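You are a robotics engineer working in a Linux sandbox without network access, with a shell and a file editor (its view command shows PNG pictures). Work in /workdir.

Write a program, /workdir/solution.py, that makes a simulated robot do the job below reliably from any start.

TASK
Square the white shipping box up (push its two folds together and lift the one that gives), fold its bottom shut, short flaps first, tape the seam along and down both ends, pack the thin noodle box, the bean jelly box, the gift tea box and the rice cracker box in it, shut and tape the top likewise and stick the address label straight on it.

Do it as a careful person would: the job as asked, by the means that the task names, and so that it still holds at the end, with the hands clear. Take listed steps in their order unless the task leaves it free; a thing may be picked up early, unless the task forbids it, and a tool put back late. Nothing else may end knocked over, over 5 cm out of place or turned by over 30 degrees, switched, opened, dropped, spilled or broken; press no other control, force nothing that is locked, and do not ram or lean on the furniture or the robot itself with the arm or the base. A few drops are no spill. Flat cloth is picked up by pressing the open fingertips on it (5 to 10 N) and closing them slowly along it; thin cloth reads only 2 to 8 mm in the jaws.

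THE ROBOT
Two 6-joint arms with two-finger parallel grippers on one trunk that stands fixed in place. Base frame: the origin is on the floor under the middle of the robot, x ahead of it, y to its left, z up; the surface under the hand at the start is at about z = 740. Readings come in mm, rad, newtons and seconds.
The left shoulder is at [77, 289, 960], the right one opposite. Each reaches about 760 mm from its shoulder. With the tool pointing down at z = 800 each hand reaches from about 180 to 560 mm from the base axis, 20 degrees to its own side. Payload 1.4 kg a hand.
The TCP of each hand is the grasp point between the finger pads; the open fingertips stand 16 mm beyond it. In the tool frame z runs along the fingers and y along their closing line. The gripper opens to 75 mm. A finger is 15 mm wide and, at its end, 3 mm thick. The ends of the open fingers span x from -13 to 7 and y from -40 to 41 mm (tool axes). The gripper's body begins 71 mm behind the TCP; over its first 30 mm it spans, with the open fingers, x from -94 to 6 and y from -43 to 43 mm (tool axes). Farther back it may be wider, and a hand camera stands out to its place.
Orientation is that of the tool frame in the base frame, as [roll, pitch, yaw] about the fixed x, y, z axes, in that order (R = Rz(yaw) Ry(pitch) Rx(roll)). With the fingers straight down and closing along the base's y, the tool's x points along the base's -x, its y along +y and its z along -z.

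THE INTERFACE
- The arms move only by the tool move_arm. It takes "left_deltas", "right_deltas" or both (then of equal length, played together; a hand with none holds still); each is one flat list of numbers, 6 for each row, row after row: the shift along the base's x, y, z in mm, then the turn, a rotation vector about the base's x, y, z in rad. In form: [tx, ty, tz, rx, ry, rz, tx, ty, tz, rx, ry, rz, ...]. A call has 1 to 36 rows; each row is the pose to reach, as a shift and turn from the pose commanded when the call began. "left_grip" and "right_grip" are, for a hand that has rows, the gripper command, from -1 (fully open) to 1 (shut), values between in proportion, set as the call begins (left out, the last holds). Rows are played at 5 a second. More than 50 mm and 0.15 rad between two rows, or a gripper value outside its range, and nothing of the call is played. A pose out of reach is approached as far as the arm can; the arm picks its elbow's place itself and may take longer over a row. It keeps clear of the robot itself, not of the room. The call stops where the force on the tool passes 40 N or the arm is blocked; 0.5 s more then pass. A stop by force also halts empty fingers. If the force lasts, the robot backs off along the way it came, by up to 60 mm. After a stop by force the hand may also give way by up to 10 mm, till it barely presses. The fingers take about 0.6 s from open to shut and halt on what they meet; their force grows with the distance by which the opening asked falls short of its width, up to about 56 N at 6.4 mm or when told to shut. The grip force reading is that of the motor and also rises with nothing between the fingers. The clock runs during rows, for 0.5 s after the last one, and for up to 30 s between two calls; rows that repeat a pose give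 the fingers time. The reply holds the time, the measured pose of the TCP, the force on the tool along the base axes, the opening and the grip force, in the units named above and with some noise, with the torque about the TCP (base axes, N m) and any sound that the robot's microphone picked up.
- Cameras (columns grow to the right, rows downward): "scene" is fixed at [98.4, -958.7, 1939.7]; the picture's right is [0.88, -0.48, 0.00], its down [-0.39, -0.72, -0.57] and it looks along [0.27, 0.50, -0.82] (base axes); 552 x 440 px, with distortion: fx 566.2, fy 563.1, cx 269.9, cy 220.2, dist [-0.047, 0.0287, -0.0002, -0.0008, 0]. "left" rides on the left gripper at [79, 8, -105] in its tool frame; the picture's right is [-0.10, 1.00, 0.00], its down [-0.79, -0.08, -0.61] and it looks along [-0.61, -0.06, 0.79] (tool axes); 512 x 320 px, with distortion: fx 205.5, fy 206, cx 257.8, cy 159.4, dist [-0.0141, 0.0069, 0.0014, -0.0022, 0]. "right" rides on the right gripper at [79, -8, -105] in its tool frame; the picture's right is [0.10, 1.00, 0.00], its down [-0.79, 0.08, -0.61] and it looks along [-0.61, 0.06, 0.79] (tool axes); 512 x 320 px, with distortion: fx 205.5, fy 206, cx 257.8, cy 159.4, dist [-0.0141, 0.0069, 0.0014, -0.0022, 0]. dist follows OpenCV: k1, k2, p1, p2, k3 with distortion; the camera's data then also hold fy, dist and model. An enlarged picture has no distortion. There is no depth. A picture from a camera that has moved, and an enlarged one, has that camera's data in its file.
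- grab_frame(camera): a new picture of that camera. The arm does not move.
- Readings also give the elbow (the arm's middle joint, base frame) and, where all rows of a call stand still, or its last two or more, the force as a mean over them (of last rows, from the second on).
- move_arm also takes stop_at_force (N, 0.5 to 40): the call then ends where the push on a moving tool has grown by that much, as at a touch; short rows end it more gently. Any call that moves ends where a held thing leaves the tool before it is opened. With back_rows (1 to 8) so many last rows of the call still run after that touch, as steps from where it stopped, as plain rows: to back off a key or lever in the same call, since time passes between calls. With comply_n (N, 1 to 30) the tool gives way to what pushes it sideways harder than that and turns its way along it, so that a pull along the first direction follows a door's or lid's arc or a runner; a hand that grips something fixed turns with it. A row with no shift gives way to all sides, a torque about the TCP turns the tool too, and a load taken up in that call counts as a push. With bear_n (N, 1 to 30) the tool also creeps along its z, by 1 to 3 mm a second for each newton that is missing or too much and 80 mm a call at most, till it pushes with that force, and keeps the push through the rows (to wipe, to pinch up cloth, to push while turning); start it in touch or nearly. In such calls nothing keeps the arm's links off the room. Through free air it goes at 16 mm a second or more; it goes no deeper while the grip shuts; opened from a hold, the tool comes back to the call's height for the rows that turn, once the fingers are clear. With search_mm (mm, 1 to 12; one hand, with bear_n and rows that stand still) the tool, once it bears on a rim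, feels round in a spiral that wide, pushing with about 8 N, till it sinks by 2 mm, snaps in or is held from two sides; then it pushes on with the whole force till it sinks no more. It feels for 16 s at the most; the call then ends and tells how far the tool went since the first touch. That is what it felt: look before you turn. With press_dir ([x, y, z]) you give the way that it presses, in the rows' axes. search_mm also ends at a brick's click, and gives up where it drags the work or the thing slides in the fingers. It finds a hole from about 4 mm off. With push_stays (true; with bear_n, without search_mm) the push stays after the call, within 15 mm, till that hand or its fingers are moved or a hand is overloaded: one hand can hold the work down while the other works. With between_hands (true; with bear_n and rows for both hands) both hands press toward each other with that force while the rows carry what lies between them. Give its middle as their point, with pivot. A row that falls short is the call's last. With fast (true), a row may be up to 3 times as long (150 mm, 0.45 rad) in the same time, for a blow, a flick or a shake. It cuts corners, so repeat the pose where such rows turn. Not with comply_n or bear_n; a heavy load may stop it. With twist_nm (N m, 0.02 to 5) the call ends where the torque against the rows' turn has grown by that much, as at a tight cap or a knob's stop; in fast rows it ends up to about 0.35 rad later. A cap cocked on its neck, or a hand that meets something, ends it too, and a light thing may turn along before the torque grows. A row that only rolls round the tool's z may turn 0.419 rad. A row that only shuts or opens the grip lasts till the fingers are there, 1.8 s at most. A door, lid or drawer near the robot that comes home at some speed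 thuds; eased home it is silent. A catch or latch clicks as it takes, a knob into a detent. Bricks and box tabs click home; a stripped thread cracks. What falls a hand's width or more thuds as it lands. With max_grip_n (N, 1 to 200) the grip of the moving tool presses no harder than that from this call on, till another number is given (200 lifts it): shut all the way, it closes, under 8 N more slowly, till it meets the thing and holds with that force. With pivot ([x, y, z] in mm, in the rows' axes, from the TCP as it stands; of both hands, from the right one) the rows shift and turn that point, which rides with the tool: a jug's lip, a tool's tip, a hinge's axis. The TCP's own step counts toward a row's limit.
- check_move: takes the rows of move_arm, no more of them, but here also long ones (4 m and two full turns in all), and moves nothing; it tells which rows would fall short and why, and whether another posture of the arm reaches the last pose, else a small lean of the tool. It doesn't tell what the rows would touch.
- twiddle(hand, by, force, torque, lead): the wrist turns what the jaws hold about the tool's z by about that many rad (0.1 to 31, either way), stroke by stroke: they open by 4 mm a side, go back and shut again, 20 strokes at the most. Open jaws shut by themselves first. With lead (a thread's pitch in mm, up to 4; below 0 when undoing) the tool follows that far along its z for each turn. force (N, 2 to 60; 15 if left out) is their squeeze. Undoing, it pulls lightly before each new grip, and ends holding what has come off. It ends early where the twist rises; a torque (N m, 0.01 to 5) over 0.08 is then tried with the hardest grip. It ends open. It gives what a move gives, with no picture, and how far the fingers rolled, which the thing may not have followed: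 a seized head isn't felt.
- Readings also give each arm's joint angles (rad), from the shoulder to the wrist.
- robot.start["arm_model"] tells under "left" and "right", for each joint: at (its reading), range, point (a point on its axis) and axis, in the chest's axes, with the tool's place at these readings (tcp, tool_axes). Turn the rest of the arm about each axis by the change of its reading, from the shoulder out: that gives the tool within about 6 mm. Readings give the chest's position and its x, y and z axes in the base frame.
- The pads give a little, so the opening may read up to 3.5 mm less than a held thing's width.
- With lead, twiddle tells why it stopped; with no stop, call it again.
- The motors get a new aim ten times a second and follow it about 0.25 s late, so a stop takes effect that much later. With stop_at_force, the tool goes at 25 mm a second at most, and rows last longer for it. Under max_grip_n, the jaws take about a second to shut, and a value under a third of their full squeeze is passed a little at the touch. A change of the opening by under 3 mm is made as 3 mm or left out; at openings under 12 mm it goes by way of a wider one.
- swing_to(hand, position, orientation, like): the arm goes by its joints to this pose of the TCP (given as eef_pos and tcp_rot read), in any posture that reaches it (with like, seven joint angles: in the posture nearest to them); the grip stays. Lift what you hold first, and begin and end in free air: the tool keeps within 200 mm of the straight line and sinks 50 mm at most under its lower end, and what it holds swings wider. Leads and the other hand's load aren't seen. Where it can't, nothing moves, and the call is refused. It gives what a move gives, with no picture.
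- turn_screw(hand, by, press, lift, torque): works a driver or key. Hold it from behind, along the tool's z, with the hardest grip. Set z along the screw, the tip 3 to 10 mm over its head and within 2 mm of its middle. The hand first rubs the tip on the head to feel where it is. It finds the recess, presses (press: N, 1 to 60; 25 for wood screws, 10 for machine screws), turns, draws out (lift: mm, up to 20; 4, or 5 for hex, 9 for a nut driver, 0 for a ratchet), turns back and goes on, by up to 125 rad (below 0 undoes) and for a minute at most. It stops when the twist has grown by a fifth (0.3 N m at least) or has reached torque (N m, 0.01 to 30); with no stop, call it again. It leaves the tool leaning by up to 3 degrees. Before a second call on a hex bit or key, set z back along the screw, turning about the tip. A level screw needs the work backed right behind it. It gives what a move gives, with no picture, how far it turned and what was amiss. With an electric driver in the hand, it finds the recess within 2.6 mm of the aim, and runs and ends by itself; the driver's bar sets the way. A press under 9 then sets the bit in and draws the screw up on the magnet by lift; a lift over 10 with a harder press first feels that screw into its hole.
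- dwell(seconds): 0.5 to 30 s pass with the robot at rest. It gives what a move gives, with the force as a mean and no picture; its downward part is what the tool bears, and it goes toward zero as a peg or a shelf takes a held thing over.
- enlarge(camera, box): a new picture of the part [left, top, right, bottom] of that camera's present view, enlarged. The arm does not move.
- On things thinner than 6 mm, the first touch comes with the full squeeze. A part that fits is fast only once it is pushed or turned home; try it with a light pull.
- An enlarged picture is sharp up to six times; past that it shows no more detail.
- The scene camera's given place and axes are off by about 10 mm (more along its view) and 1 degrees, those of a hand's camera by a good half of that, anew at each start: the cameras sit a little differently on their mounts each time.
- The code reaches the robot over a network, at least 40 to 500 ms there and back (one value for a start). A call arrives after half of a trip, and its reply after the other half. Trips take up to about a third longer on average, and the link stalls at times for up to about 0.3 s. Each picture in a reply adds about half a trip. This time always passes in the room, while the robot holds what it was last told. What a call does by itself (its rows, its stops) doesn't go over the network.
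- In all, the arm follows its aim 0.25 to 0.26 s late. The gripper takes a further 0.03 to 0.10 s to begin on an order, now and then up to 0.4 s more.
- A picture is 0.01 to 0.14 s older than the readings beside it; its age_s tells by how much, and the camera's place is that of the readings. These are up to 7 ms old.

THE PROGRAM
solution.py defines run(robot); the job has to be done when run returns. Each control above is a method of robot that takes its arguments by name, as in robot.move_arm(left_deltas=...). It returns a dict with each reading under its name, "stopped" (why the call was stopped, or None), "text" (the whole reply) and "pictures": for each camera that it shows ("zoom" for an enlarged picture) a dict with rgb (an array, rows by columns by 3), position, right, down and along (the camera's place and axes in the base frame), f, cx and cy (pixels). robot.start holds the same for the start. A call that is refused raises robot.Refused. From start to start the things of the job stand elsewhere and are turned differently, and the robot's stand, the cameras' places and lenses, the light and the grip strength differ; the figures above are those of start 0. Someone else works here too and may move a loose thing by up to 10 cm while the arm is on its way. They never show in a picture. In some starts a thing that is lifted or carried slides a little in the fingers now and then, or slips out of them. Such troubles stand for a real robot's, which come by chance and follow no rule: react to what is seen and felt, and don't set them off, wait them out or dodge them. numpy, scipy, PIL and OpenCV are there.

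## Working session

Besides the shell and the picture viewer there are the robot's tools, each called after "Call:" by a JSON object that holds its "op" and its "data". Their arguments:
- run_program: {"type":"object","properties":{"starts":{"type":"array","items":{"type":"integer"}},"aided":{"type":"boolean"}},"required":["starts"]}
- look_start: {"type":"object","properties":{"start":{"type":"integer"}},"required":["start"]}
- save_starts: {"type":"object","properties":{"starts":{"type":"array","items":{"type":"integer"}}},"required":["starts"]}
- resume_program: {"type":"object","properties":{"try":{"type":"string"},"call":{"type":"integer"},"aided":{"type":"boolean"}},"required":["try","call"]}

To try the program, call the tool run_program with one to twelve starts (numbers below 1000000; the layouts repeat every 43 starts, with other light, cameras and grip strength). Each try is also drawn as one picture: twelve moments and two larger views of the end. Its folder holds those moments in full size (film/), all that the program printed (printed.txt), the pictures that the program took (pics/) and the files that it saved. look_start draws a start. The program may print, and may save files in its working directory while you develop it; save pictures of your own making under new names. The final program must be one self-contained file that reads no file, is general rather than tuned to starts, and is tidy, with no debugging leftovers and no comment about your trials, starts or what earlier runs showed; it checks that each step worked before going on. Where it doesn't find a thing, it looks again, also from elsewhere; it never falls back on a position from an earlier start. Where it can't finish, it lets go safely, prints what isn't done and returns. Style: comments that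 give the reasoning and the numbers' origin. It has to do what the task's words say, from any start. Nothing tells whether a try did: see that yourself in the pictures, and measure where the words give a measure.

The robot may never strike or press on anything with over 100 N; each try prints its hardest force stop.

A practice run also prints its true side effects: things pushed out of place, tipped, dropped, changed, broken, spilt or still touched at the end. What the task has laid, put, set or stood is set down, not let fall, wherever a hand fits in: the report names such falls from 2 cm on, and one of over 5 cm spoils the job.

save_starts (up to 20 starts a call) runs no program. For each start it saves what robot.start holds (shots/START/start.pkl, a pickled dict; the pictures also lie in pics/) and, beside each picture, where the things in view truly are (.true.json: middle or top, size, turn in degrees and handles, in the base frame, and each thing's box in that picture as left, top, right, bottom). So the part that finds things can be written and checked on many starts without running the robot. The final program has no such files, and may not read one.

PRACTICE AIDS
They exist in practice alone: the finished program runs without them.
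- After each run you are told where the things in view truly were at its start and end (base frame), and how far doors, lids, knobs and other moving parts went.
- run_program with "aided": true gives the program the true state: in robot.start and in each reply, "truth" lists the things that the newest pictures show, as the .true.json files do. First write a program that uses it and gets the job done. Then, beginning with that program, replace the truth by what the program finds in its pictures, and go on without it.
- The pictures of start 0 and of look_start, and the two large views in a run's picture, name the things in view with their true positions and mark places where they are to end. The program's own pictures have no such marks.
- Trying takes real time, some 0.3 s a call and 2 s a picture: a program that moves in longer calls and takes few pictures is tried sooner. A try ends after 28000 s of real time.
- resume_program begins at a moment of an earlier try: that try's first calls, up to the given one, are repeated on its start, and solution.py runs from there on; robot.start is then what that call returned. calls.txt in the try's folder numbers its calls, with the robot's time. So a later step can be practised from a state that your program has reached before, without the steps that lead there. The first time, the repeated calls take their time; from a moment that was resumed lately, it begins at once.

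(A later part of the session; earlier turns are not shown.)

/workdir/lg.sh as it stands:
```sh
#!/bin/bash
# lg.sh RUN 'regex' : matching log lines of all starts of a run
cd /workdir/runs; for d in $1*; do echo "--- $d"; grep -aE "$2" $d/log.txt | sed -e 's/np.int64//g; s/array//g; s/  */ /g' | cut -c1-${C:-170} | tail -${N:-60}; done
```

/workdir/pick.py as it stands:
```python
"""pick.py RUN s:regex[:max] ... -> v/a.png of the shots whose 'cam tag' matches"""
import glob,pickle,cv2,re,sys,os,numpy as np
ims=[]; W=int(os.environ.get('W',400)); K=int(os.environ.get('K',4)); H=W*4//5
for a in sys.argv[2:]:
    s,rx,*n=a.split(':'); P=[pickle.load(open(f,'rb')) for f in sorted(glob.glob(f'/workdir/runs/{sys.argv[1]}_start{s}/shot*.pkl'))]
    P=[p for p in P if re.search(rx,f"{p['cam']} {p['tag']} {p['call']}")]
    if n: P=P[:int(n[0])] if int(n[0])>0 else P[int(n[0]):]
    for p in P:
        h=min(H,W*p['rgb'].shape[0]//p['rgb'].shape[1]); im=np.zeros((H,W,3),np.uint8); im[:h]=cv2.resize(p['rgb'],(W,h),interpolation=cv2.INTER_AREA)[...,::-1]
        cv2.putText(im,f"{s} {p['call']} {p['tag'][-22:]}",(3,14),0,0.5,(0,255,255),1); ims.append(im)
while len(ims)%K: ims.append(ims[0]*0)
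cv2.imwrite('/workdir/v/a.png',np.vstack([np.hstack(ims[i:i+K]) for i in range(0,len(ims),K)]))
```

View /workdir/v/a.png

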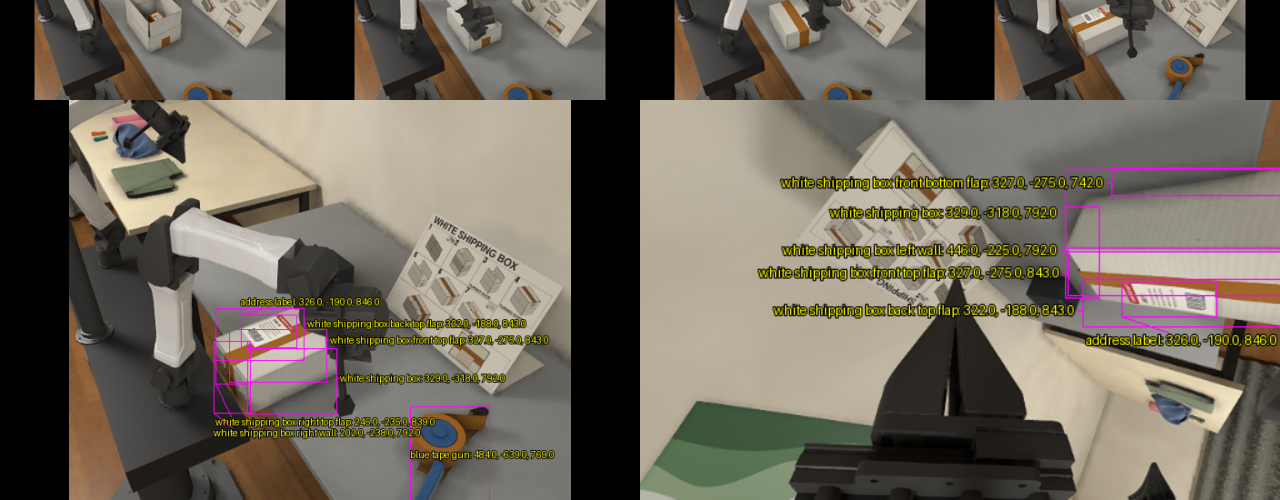

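```bash
cd /workdir && awk '$1>=686 && $1<=730' runs/076_start2/moves.txt | sed 's/  */ /g' | cut -c1-230; grep -a -n "left the tool" runs/076_start{6,13}/moves.txt | cut -c1-260
```

```text
689 1197.6 hold_flaps:180 l tip=[ 413. -153.9 906.8] d=[1.7 0.9 2.9] F=[-8. 6.1 -1.2] g=38.0 
690 1200.8 hold_flaps:181 l tip=[ 410.7 -152. 840.3] d=[ 51.7 -68.3 108.5] F=[ 0.5 -1.4 17.8] g=38.0 
691 1207.2 take_gun:167 r tip=[ 268.6 -713.5 877.5] d=[ 1.7 -0.1 2.3] F=[-1.5 3.8 -1.1] g=63.7 
693 1208.7 take_gun:171 r tip=[ 268.8 -716.9 802.3] d=[ 1.3 -2.1 3.8] F=[ 0.1 -3.2 1.8] g=63.7 
694 1209.4 take_gun:172 r tip=[ 267.9 -713.5 797. ] d=[ 1.3 -0.1 1.7] F=[-1.4 7.6 0.6] g=63.7 
695 1210.2 take_gun:172 r tip=[ 266.3 -714.7 797.9] d=[ 0.4 -0.9 1.2] F=[-0.7 2.8 0.1] g=63.7 
696 1210.9 take_gun:172 r tip=[ 265.6 -715.3 797.4] d=[-1.3 -1.1 -0.5] F=[-0.6 7.3 0.2] g=63.7 
697 1212.5 take_gun:173 r tip=[ 267.9 -716.7 758.5] d=[ 0. -1.8 3. ] F=[-0.1 1.5 2.1] g=63.7 
698 1214.6 take_gun:174 r tip=[ 268.4 -715.5 758.7] d=[ 0.3 -1.2 2.9] F=[-0.7 -0.5 1.5] g=21.8 
699 1216.6 fetch_gun:192 r tip=[ 275.7 -720.5 839. ] d=[ -4.6 -3.5 -83.4] F=[ 0.3 -0.1 -0.5] g=0.0 stopped in row 5 (right hand): the held thing left the tool; the commanded pose is now the measured one
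702 1219.7 back_off:116 l tip=[ 465.5 -234. 970.7] d=[ 53.1 -69.3 112.4] F=[-2.8 1.2 -0.7] g=50.2 
703 1221.5 back_off:119 l tip=[ 468.4 -197.9 997.4] d=[ 51.7 -70.7 101.1] F=[-1. 0.4 -2.4] g=50.2 
704 1222.8 back_off:116 r tip=[ 277.8 -720.6 841. ] d=[ 0.1 0.1 -0.2] F=[-0.6 -0.6 -1. ] g=11.9 
705 1224.4 back_off:119 r tip=[ 261.3 -719.9 879.5] d=[ 0.4 1.1 -3.8] F=[ 0. 2.7 -1. ] g=11.9 
706 1230.8 rest:58 l tip=[ 381.6 261.3 1220.6] d=[ 50.1 -71.7 109.6] F=[ 0.8 -0.2 0.7] g=0.0 r tip=[ 353.1 -556.9 1029.1] d=[-0.8 -1.2 -2.4] F=[-1.2 0.7 -1.2] g=0.0 
709 1232.7 look_aside:107 l tip=[ 431.8 229.7 1277.7] d=[ 51.4 -70.4 108.9] F=[-0.8 0.7 -2.2] g=0.0 
711 1235.2 look_aside:107 l tip=[ 535.3 99.7 1158.9] d=[ 50.1 -68.1 116.9] F=[1.2 0.8 1. ] g=0.0 
713 1237.5 rest:58 l tip=[ 384.3 261.6 1223. ] d=[ 52.9 -71.2 111.9] F=[-0.1 -0.9 1.9] g=0.0 
714 1239.6 look_aside:107 r tip=[ 382. -467.2 1202.2] d=[1.5 0.5 0.4] F=[-0.8 -0.7 0.1] g=0.0 
716 1243.5 look_aside:107 r tip=[ 361.9 -651.6 1045.2] d=[-0.7 1.8 1.8] F=[ 1.4 -0.7 1.1] g=0.0 
718 1247.2 rest:58 r tip=[ 354.3 -555.5 1030.2] d=[ 0.7 0.7 -0.3] F=[ 0.2 0.4 -1.1] g=0.0 
722 1261.9 turn_by:244 l tip=[ 450.6 -155.1 987.2] d=[ 50.1 -67.6 110.6] F=[-0.7 1.7 0. ] g=0.0 r tip=[ 406.2 -378.9 876.2] d=[0.7 0.2 3.4] F=[ 3.1 -0.7 0.8] g=0.0 
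723 1267.7 turn_by:245 l tip=[ 435.2 -161.3 980. ] d=[ 52.1 -70.2 103.6] F=[-0.2 -0.2 -1.9] g=0.0 r tip=[ 417.7 -379.2 869.7] d=[-1.3 1.4 -2.9] F=[ 0.3 0.7 -0.8] g=0.0 
724 1272.7 rest:58 l tip=[ 385.7 264.4 1219.7] d=[ 54.6 -69.1 108.3] F=[ 0.4 -1. -1.1] g=0.0 r tip=[ 354. -556. 1027.9] d=[-0. -0.1 -2.6] F=[ 0.9 -1.5 -0.2] g=0.0 
728 1278.5 turn_by:244 l tip=[ 454.8 -127.6 989.7] d=[ 50.8 -70.2 113. ] F=[-0.4 0.8 0.3] g=0.0 r tip=[ 407.1 -347.7 875.3] d=[0.6 0.4 2.4] F=[ 2. -0.6 1.6] g=0.0 
729 1284.2 turn_by:245 l tip=[ 438.5 -160.9 980.4] d=[ 50.4 -70.3 104. ] F=[ 0.2 -0.4 -1.5] g=0.0 r tip=[ 413.6 -379.7 870.3] d=[-1. 0.9 -3. ] F=[ 0.2 -0.6 -0.9] g=0.0 
730 1289.2 rest:58 l tip=[ 383.8 262. 1218.9] d=[ 52.9 -70.9 107.9] F=[ 0.4 0.2 -0.4] g=0.0 r tip=[ 354.5 -555.9 1029.4] d=[ 0.5 -0.7 -1.8] F=[-1. 0.7 -1.7] g=0.0 
runs/076_start6/moves.txt:322:464 1062.2 take:113 r tip=[380.7  16.6 814. ] d=[-0.4 -1.5 -1.4] F=[ 4.7  4.8 -0.5] g=20.1 stopped in row 5 (right hand): the held thing left the tool; the commanded pose is now the measured one
runs/076_start6/moves.txt:392:571 1271.7 take:113 l tip=[475.  157.4 803.5] d=[ 2.   0.4 -1.1] F=[ 7.8 -3.3 -0.8] g=20.7 stopped in row 5 (left hand): the held thing left the tool; the commanded pose is now the measured one
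runs/076_start13/moves.txt:229:344 729.8 take:113 r tip=[354.4 -57.4 802.1] d=[-3.   0.4 -1. ] F=[-1.2 -0.4 -0.5] g=18.3 stopped in row 4 (right hand): the held thing left the tool; the commanded pose is now the measured one
```

```bash
cd /workdir && grep -a -A60 "== 2" runs/076_start8/log.txt | sed -e 's/array//g; s/  */ /g' | cut -c1-210 | head -44; ./lg.sh 076 'true box' >/dev/null; for s in 2 5 6 13 15 17 19; do echo "-- $s"; grep -a -A40 "== 3" runs/076_start$s/log.txt | grep -a -m2 "find the carton" | sed -e 's/array//g; s/  */ /g'; done
```

```text
== 2 squaring the box
[75 138s] find the flat carton (([ 436.3, -253.2, -108.2, 0. ]), 183, 198, 122)
[75 138s] flat [ 436.3 -253.2 -108.2] [ 400. -255. -90.]
 ang backB=0 backT=0 backW=178 frontB=0 frontT=0 rightB=-0 rightT=-0 rightW=2 ('box', [447.0, -252.0, 742.0], -108.0, 0)
[76 138s] two 1 175
[82 154s] find the flat carton (([ 409.3, -252.8, -94. , 0. ]), 201, 202, 139)
[82 154s] MOVED [('thin noodle box', ([447.5, 275.4, 164.4]), ([453. , 285.6, 155.4]))]
[82 154s] flat [ 409.3 -252.8 -94. ] [ 400. -255. -90.]
 ang backB=0 backT=0 backW=178 frontB=0 leftB=0 rightB=-0 rightT=-0 rightW=2 ('box', [420.0, -251.0, 742.0], -93.0, 0)
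[89 166s] crease 749.21 2 -0.16
[93 176s] span 402.89 16.64
 ang backB=0 backW=146 frontT=0 leftB=0 leftT=0 leftW=34 rightB=-0 rightT=-0 rightW=34 ('box', [421.0, -253.0, 742.0], -93.0, 0)
[99 195s] over
 ang backB=0 backT=0 backW=45 frontB=0 frontT=0 leftW=135 rightB=-0 rightT=-0 rightW=135 ('box', [421.0, -254.0, 742.0], -93.0, 0)
## checkpoint s2 call 103 t 203.4
== 3 standing it up
[103 203s] box
 ang backB=0 backT=0 backW=88 frontB=0 frontT=0 rightB=-0 rightT=-0 rightW=92 ('box', [421.0, -254.0, 742.0], -93.0, 0)
[106 203s] find the carton (([ 410.2, -255.4, -93.9, -2.3]), 233, 426, 70)
[113 215s] pinch
 ang backB=0 backW=87 frontB=0 frontT=0 leftB=0 leftT=1 leftW=93 rightB=-0 rightT=-0 rightW=93
 true box [ 422. -248.5 828.5] -93.3
[115 220s] top
 ang backW=57 frontB=0 frontT=0 leftB=0 leftT=1 leftW=123 rightB=-0 rightT=-0 rightW=123 ('box', [328.0, -244.0, 908.0], -113.0, 104)
 true box [ 411.5 -229.5 890.5] -112.5
[120 228s] box
 ang backB=-0 backT=1 backW=80 frontB=0 frontT=0 rightB=-0 rightT=-0 rightW=100 ('box', [351.0, -212.0, 876.0], -126.0, 90)
[123 228s] find the carton (([ 417.9, -254.5, -127.1, -9.5]), 171, 310, 39)
## checkpoint s3 call 123 t 228.0
== 4 setting it straight
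[123 228s] box
 ang backB=-0 backT=1 backW=80 frontB=0 frontT=0 rightB=-0 rightT=-0 rightW=100 ('box', [351.0, -212.0, 876.0], -126.0, 90)
[126 228s] find the carton (([ 418. , -255. , -127.2, -9.9]), 171, 310, 38)
FAILED Trouble('the left hand cannot reach [ 272. -7. 1058.] (-0.01, [0.65, 0.36, 1.21, 1.55, 0.63, -1.52])') attempt:343 <lambda>:327 square_up:128 straighten:68 swing:351
[126 228s] end
 ang backB=-0 backT=1 backW=80 frontB=0 frontT=0 rightB=-0 rightT=-0 rightW=100 ('box', [351.0, -212.0, 876.0], -126.0, 90)
[129 255s] box
 ang backB=-0 backT=1 backW=80 frontB=0 frontT=0 rightB=-0 rightT=-0 rightW=100 ('box', [351.0, -212.0, 876.0], -126.0, 90)
[132 255s] find the carton (([ 418.5, -255.4, -127.5, -10.2]), 180, 310, 45)
FAILED Trouble('the left hand cannot reach [ 273. -8. 1058.] (-0.02, [0.65, 0.36, 1.2, 1.56, 0.63, -1.53])') attempt:343 <lambda>:327 square_up:128 straighten:68 swing:351
[132 255s] end
 ang backB=-0 backT=1 backW=80 frontB=0 frontT=0 rightB=-0 rightT=-0 rightW=100 ('box', [351.0, -212.0, 876.0], -126.0, 90)
[135 258s] box
 ang backB=-0 backT=1 backW=80 frontB=0 frontT=0 rightB=-0 rightT=-0 rightW=100 ('box', [351.0, -212.0, 876.0], -126.0, 90)
-- 2
[112 215s] find the carton (([ 388.4, -245.9, -89.5, -2. ]), 182, 405, 42)
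[129 240s] find the carton (([ 401.8, -230.6, -94.5, -6.6]), 207, 427, 55)
-- 5
[109 238s] find the carton (([ 443.2, -244.5, -91. , -2.8]), 206, 400, 46)
[124 265s] find the carton (([ 433.9, -252. , -92.8, -3.2]), 185, 359, 37)
-- 6
[114 283s] find the carton (([ 407.2, -234.3, -90. , -3.3]), 221, 432, 54)
[130 316s] find the carton (([ 399.1, -231. , -92.4, -2.1]), 236, 430, 70)
-- 13
[105 227s] find the carton (([ 392.7, -266. , -91.6, -2.3]), 166, 426, 15)
[121 276s] find the carton (([ 397.6, -272.5, -91.9, -1.3]), 217, 425, 64)
-- 15
[111 236s] find the carton (([ 406.4, -229.1, -91. , -2.6]), 205, 432, 33)
[128 270s] find the carton (([ 399.7, -232.5, -93.3, -2.5]), 240, 432, 82)
-- 17
[103 219s] find the carton (([ 412.4, -229. , -90.4, -2.8]), 235, 428, 69)
[118 245s] find the carton (([ 401.9, -233.7, -92.8, -3.1]), 260, 430, 86)
-- 19
[121 246s] find the carton (([ 417.2, -236.1, -90.9, -2.5]), 204, 432, 39)
[138 272s] find the carton (([ 398.7, -234.1, -92.9, -1.3]), 225, 429, 68)
```

```bash
cd /workdir && W=400 K=4 python3 pick.py 076 '8:scene.*(tumble|bend_over|find_box):5' '2:scene.*(tumble):2'; cat dry2.py | head -120
```

```text
"""dry run with perfectly following arms on the truth of the saved starts; finders return what was expected"""
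import sys,os,traceback,json,glob; sys.path.insert(0,'/workdir'); os.chdir('/tmp')
from dev2 import *
import dev2
dev2._log[0]=sys.stdout
def things(n):
    T={}
    for f in glob.glob(f'/workdir/shots/{n}/pics/*.true.json'):
        for t in json.load(open(f))['things']: T[t['name'].replace('white shipping ','')]=t
    return T
GUNS={0:(460,-657,2),4:(537,-591,20),7:(519,-696,27),9:(531,-660,-3),11:(445,-567,-1),14:(526,-670,1)}
EDGES={0:252,4:291,7:270,9:258,11:153,14:300}
class R0:
    Refused=KeyError
    def __init__(s,n): s.start=pickle.load(open(f'/workdir/shots/{n}/start.pkl','rb'))
def make(n,verbose=False):
    b=dev(Job)(R0(n)); seen={}; b.tight=seen; b.time=0; T=things(n); C=type(b)
    if 'box' in T: b.flat=vec(*T['box']['centre'][:2],T['box']['yaw'])
    else:
        k=[k for k in ('box back wall','box left wall','box right wall') if k in T][0]; t=T[k]; u=unit(cross(Z,vec(*t['axis'])*[1,1,0])); u*=-np.sign(u[1])
        b.flat=vec(*(vec(*t['centre'])-{'box back wall':170,'box left wall':-35,'box right wall':205}[k]*u)[:2],heading(u))
    b.goods={k:Block((*T[k]['centre'][:2],T[k]['yaw']),GOODS[k][0]) for k in GOODS}; t=T['address label']; b.label=vec(*t['centre'][:2],t['yaw']+90)
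    low=min(x.outline()[:,0].min() for x in b.obstacles()+[flat_block(b.flat)])
    b.edge=EDGES.get(n,min(low-25,300)); b.gun=vec(*GUNS.get(n,(*(flat_block(b.flat).at(0)[:2]*[0,1]+[b.edge+240,-360]),10)))
    b.home=b.gun
    def play(s,tracks,grip=None,**o):
        s.time+=max(len(t) for t in tracks.values())/5+0.9
        st=[f for f in traceback.extract_stack() if 'steps' in f.filename or 'survey' in f.filename]; w=f'{st[-1].name}:{st[-1].lineno}'; names=[f.name for f in st]
        for h,t in tracks.items():
            s.aim[h],s.push[h]=t[-1]; q=np.zeros(7); q[Arm.JOINTS]=t[-1][0]; s.now[h+'_joint angles']=q
            if grip and h in grip: s.now[h+'_finger_gap']=max(37.5*(1-grip[h]),0 if not o else 21 if 'take_gun' in names else s.goods[s.current].size[1] if 'take' in names else 3)
            r=s.arm[h].range; Q=np.array([x[0] for x in t]); room=np.minimum(Q-r[:,0],r[:,1]-Q).min(0)
            def rec(k,d): seen[f'{w} {h[0]} {k}']=min(seen.get(f'{w} {h[0]} {k}',99),round(float(d),2 if k[0]=='j' else None))
            if names[-1]=='rest' and len(st)>1: w=f'{st[-2].name}:{st[-2].lineno}r'
            if room.min()<0.02: rec('j%d'%(room.argmin()+1),room.min())
            if not s.collide: continue
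            O={k.split()[1]:v for k,v in s.goods.items() if not(k==s.current and {'take','put','hand_on','put_in','draw_near','bring'}&set(names))}
            if 'take_label' not in names: O['feeder']=s.obstacles()[0]
            if not any('gun' in k for k in names) and not s.arm['right'].load[0]: O.update({f'gun{i}':x for i,x in enumerate(gun_blocks(s.gun))})
            if s.box and (sys._getframe(1).f_code.co_name=='swing' or {'hand_on','draw_near','take','take_gun','lay_gun'}&set(names)) and not(names[-1]=='rest' and {'turn_by','tumble'}&set(names)): O['box']=s.box
            for q in Q[::2]:
                parts=s.arm[h].parts(q,s.gap(h)); B=np.vstack(parts[:7])
                for k,o_ in O.items():
                    d=(o_.distance(B[:,:3])-B[:,3]).min()
                    if d<3: rec(k,d)
                P=np.vstack(parts[2:7]); d=(P[:,2]-P[:,3]).min()-TABLE
                if d<6: rec('table',d)
                d=(np.maximum.reduce([B[:,0]-170,B[:,2]-890,np.abs(B[:,1])-440])-B[:,3]).min()
                if d<3: rec('plate',d)
        if s.collide:
            for k in list(range(0,max(len(t) for t in tracks.values()),2))+[999]:
                P={h:s.arm[h].parts(tracks[h][min(k,len(tracks[h])-1)][0] if h in tracks else s.aim[h],s.gap(h)) for h in HANDS}
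                far=lambda A,B:(np.linalg.norm(A[:,None,:3]-B[:,:3],axis=2)-A[:,3:]-B[:,3]).min()
                d=far(np.vstack(P['left'])[::3],np.vstack(P['right'])[::3])
                if d<0: rec('arm',d)
                d=min(far(np.vstack(P[a][5:]),np.vstack(P[b][3:4]+P[b][5:])) for a,b in (HANDS,HANDS[::-1]))
                if d<60: rec('ARM',d)
    C.play=play; C.look=lambda s,*a:[]; C.save=lambda *a:None; b.current=None; b.collide=True
    C.note=lambda s,*a,**k:verbose and print('  ',*a)
    C.find_gun=lambda s,v,near=None:near; C.find_label=C.find_gun; C.find_item=lambda s,n,v,near:s.goods[n]; C.check_goods=lambda *a:None
    C.find_flat=lambda s,*a:s.flat; C.find=lambda s,*a:s.box; C.follow_box=lambda *a:1
    import steps3,types
    steps3.search=lambda *a:0; steps3.best_match=lambda *a,**k:types.SimpleNamespace(pose=np.r_[b.box.at(50,42)[:2],b.box.yaw],hits=30,seen=30)
    t0=C.tumble
    def tu(s,*a): t0(s,*a); s.state={TUBE:STANDING,BOTTOM_UP:LYING,LYING:OPEN}[s.state]
    C.tumble=tu; b.state=TUBE; b.strips=0
    def tp(s): s.strips+=1; return [(0,0,0,0),(1,1,0,0),(0,0,1,1),(1,1,1,1)][(s.strips-1)%4]
    C.taped=tp; C.lid_is_flat=lambda *a:True
    def fb(s,*states):
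        if s.state not in states: s.state=states[0]
        state=s.state; s.box=Block(s.box.pose,state.size); s.shear=0
        if state is TUBE and not hasattr(s,'again'): s.shear=15; s.again=1
        if state is STANDING and not hasattr(s,'once'): s.box=Block(s.box.pose+[65,0,3],state.size); s.once=1
        return state
    C.find_box=fb
    d0,n0=C.drag,C.next_move
    def drag(s,g,**w):
        d0(s,g,**w); sh={h:(x[4][0]-x[3][0])[:2] for h,x in w.items()}; s.plan+=str(len(w))
        if len(w)==2:
            p={h:(x[3][0]+TIP*x[3][1][:,2])[:2]+sh[h] for h,x in w.items()}; yaw=heading(p['right']-p['left'])
            s.flat=np.r_[(p['right']+p['left'])/2-85*turn(Z,yaw)[:2,0],yaw]
        elif 'right' in w: s.flat=s.flat+[*sh['right'],0]
        else: i=s.goods[s.current]; s.goods[s.current]=Block(i.pose+[*sh['left'],0],i.size)
    def nm(s): r=n0(s); s.current=r[1]; s.plan+=r[0].__name__[0]+r[1].split()[1][0]+' '; return r
    b.plan=''; C.drag,C.next_move=drag,nm; b.rest(); b.time=0
    return b
def go(b,which=None):
    for k,(name,step) in enumerate(b.steps()):
        if k and (which is None or k in which):
            try: step()
            except Trouble as e: return f'{name}: {e} '+' '.join(f'{f.name}:{f.lineno}' for f in traceback.extract_tb(e.__traceback__) if 'steps' in f.filename)
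    return 'ok'
if __name__=='__main__':
    for n in [int(a) for a in sys.argv[1:] if a!='v'] or range(20):
        b=make(n,'v' in sys.argv); t=time.time(); r=go(b)
        print(n,r,round(b.time),b.station,getattr(b,'parking',''),b.plan,'; '.join(f'{k} {v}' for k,v in b.tight.items()),f'({time.time()-t:.0f}s)',flush=True)
```

View /workdir/v/a.png

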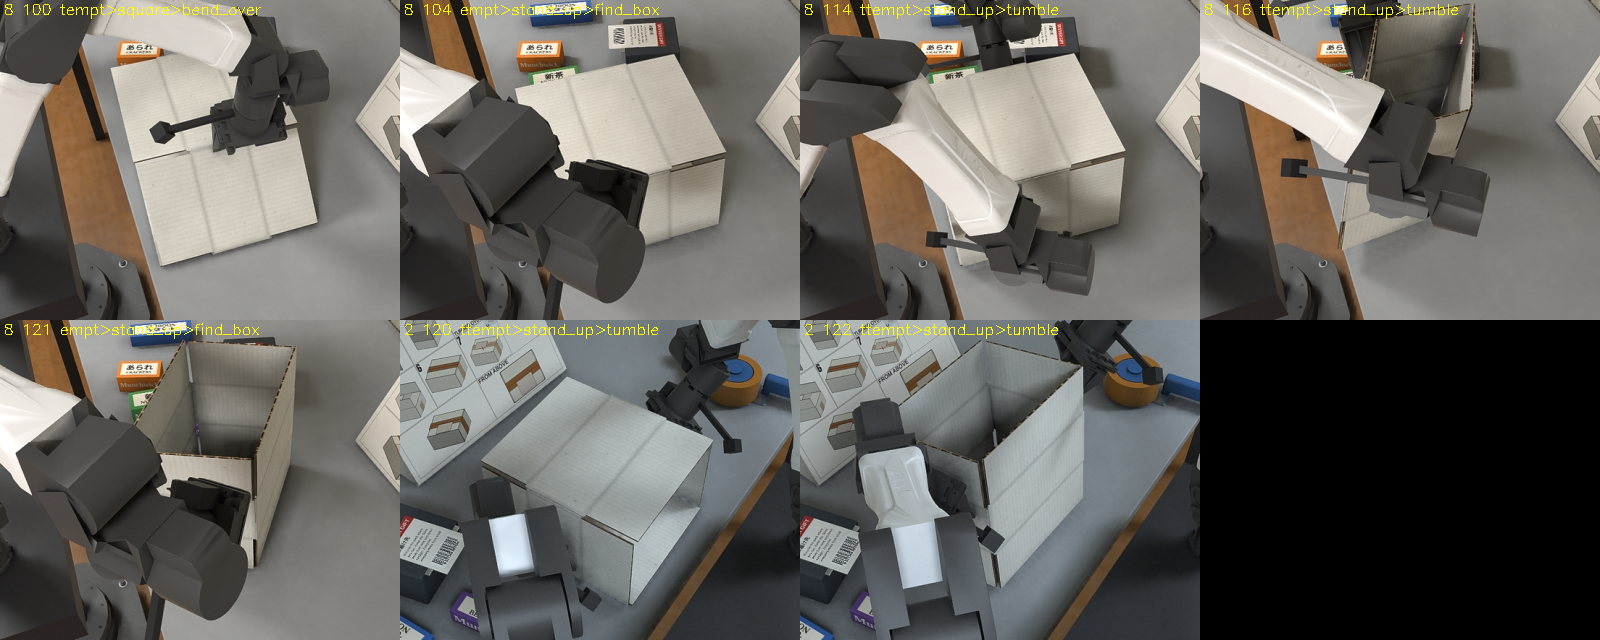

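```bash
cd /workdir; cat tum.py; python3 tum.py 2>&1 | tail -40; for s in 8 2 13 19; do echo "-- $s"; grep -a "tumble" runs/076_start$s/moves.txt | head -10 | tail -6 | sed 's/  */ /g' | cut -c1-230; done
```

```text
import re,glob,numpy as np,sys
for d in sorted(sum((glob.glob(f'runs/{a}*') for a in sys.argv[1:]),[])):
    try: L=[l for l in open(d+'/moves.txt') if 'tumble' in l]
    except: continue
    if not L: continue
    out=[];l=r=None
    for x in L:
        m={h:np.array(v.split(),float) for h,v in re.findall(r'([lr]) tip=\[([^\]]*)\]',x)}
        l=m.get('l',l); r=m.get('r',r)
        if l is not None and r is not None: out.append((x.split()[2].split(':')[1],l.copy(),r.copy()))
    print(d[5:],' '.join(f"{o[0]}:{np.linalg.norm((o[1]-o[2])[:2]):.0f}/z{o[2][2]-o[1][2]:+.0f}/x{o[2][0]-o[1][0]:+.0f}" for o in out[2:11] if np.linalg.norm((o[1]-o[2])[:2])<285))
-- 8
111 212.4 tumble:410 l tip=[ 386.5 -115.6 770.4] d=[1.4 1. 1.2] F=[-2.6 2.2 1.1] g=0.0 
112 213.8 tumble:411 l tip=[ 387.6 -129.2 771.6] d=[3.2 6.3 0.9] F=[ 3.3 -0.1 0.4] g=0.0 r tip=[ 370.6 -378. 778. ] d=[ 1.2 -7.1 -0.6] F=[ 0.1 -4.2 -2.2] g=0.0 
113 215.3 tumble:412 l tip=[ 387.4 -131.5 773.2] d=[ 9.2 34.1 -24.8] F=[ 2.2 6.3 -0.9] g=0.0 r tip=[ 367.2 -374.2 778.7] d=[ 13.9 -37.6 -8.7] F=[ 1.2 -8.9 -0.4] g=0.0 
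115 220.0 tumble:414 l tip=[ 349. -151. 937.4] d=[ 4.6 11.8 -15.3] F=[ 1.9 1.8 -0.4] g=0.0 r tip=[ 340.2 -355.7 941.6] d=[ 1.2 -13.3 -8.7] F=[ 0.7 -3.4 -1.4] g=0.0 
117 221.7 tumble:416 l tip=[ 347.5 -160.7 928.6] d=[2.2 1.5 1.3] F=[-1.7 1.7 0.7] g=0.0 r tip=[ 338. -346.8 924.2] d=[-0.7 -3.6 -0.6] F=[-1. 0.7 1.2] g=0.0 
118 223.6 tumble:417 l tip=[ 350.7 -100.3 902.9] d=[ 1. 0.7 -1.3] F=[ 2.2 -2.1 0.6] g=0.0 r tip=[ 349. -406.8 912.8] d=[-0.7 2.1 0.7] F=[-1.6 2.5 0. ] g=0.0 
-- 2
117 224.3 tumble:410 l tip=[ 353.7 -107.2 769.1] d=[ 0.5 -0. 0.5] F=[ 0.4 0. -1. ] g=0.0 
118 225.6 tumble:411 l tip=[ 354.2 -120.6 770.3] d=[-0.3 7. -0.3] F=[-1.2 3.2 0. ] g=0.0 r tip=[ 359.7 -371.3 777.6] d=[ 3. -7.3 -1.3] F=[ 0.7 -1.7 1. ] g=0.0 
119 227.2 tumble:412 l tip=[ 353.2 -122.4 771.2] d=[ -2.1 34.8 -29.8] F=[0.4 7. 2.6] g=0.0 r tip=[ 357.3 -368.7 778.3] d=[ 18.3 -37. -10.9] F=[ 2.2 -8.4 -0.1] g=0.0 
121 231.8 tumble:414 l tip=[ 347.8 -110.9 920.6] d=[ 1.7 29.9 -30.2] F=[-0.9 7.4 -2.1] g=0.0 r tip=[ 348.2 -356.2 934.3] d=[ 9.5 -30.6 -14.9] F=[ 0.8 -8.9 -1.6] g=0.0 
123 233.5 tumble:416 l tip=[ 348.6 -110.1 904.2] d=[ 0.9 29.8 -22. ] F=[ 0.3 6.7 -0.2] g=0.0 r tip=[ 346.3 -355.1 913.6] d=[ 8.1 -28.6 -9.3] F=[ 0.1 -7.3 1.7] g=0.0 
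124 235.5 tumble:417 l tip=[349.9 -81.5 900.5] d=[-0.3 -0.6 -3.7] F=[ 3.7 -2.4 1.1] g=0.0 r tip=[ 348.2 -388.9 911.7] d=[-2.2 0.2 -0.8] F=[-4.4 5.6 -0.8] g=0.0 
-- 13
110 259.7 tumble:411 l tip=[ 362.9 -142.4 771.8] d=[0.6 4.9 0.8] F=[-4.6 5.4 1.1] g=0.0 r tip=[ 358.4 -389. 776.9] d=[ 2.5 -6.7 -1.2] F=[ 1.2 -3.3 -1.1] g=0.0 
111 261.4 tumble:412 l tip=[ 363.6 -143.5 772.8] d=[ 3.8 31.6 -27.9] F=[-2.4 11. 0.7] g=0.0 r tip=[ 354.7 -385.8 777.5] d=[ 14.4 -37.8 -11.1] F=[ 0.2 -9.3 -1.5] g=0.0 
113 266.5 tumble:414 l tip=[ 350.3 -150.5 920. ] d=[ 5.9 29.5 -32.4] F=[ 1.4 6.9 -2.3] g=0.0 r tip=[ 347.1 -391.7 933.3] d=[ 7. -29.6 -16.3] F=[-0.4 -6.1 -0.4] g=0.0 
115 268.7 tumble:416 l tip=[ 350.8 -152.7 909.8] d=[ 6. 27.1 -17.4] F=[0.5 8.8 3.2] g=0.0 r tip=[ 348. -394.4 915.4] d=[ 8.2 -30.6 -8. ] F=[ 0.8 -8.5 2. ] g=0.0 
116 270.8 tumble:417 l tip=[ 350.3 -121.1 901.5] d=[-0.3 -0.7 -3. ] F=[ 2.5 -2.5 0.1] g=0.0 r tip=[ 349.8 -426.8 912.2] d=[-0.2 1.8 0.2] F=[-3.9 7.8 -1.4] g=0.0 
117 271.9 tumble:418 l tip=[ 348.9 -100.9 930.8] d=[-1.7 -0.5 -5.4] F=[ 2.4 -2.8 -0.1] g=0.0 r tip=[ 350.4 -447.1 944.2] d=[0.4 1.5 0.1] F=[-4.4 7.6 -2.3] g=0.0 
-- 19
126 255.2 tumble:410 l tip=[385. -96.1 768.4] d=[-1. 1. -3.3] F=[-1.7 1.1 0. ] g=0.0 r tip=[ 381.7 -374.1 777.8] d=[-0.2 -0.6 -1.8] F=[ 1.1 -2.3 -1.4] g=0.0 
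127 256.7 tumble:411 l tip=[ 387.1 -111.3 770.5] d=[ 1.3 6.1 -0.3] F=[-3.1 3.3 2.1] g=0.0 r tip=[ 384.7 -360.3 777. ] d=[ 2.7 -6.8 -1.7] F=[ 1.2 -2.5 0.1] g=0.0 
128 258.3 tumble:412 l tip=[ 387.1 -113.8 772.8] d=[ 4.4 33.9 -27.9] F=[-0.3 8.8 -0.6] g=0.0 r tip=[ 382.1 -357.8 778.4] d=[ 15.5 -35.2 -10.3] F=[ 2.1 -8.4 0.1] g=0.0 
130 263.2 tumble:414 l tip=[ 353.1 -112. 923.7] d=[ 7.4 28.8 -28.7] F=[ 0.7 6.7 -1.2] g=0.0 r tip=[ 345.8 -356. 931.8] d=[ 7.2 -29.7 -17.1] F=[ 0.7 -7.1 0. ] g=0.0 
132 265.1 tumble:416 l tip=[ 352.5 -111.5 907.2] d=[ 5.5 28.8 -20.6] F=[4.9 4.3 2.4] g=0.0 r tip=[ 345.6 -355.3 914.1] d=[ 7.1 -28.3 -8.5] F=[ 1.3 -8.8 3.9] g=0.0 
133 267.1 tumble:417 l tip=[349.7 -80.5 900.7] d=[ 0. 0.3 -2.7] F=[ 4.3 -3.7 -0.2] g=0.0 r tip=[ 349.2 -389.2 911.3] d=[-0.5 0.1 -0.6] F=[-1.7 2.2 -0.3] g=0.0 
```

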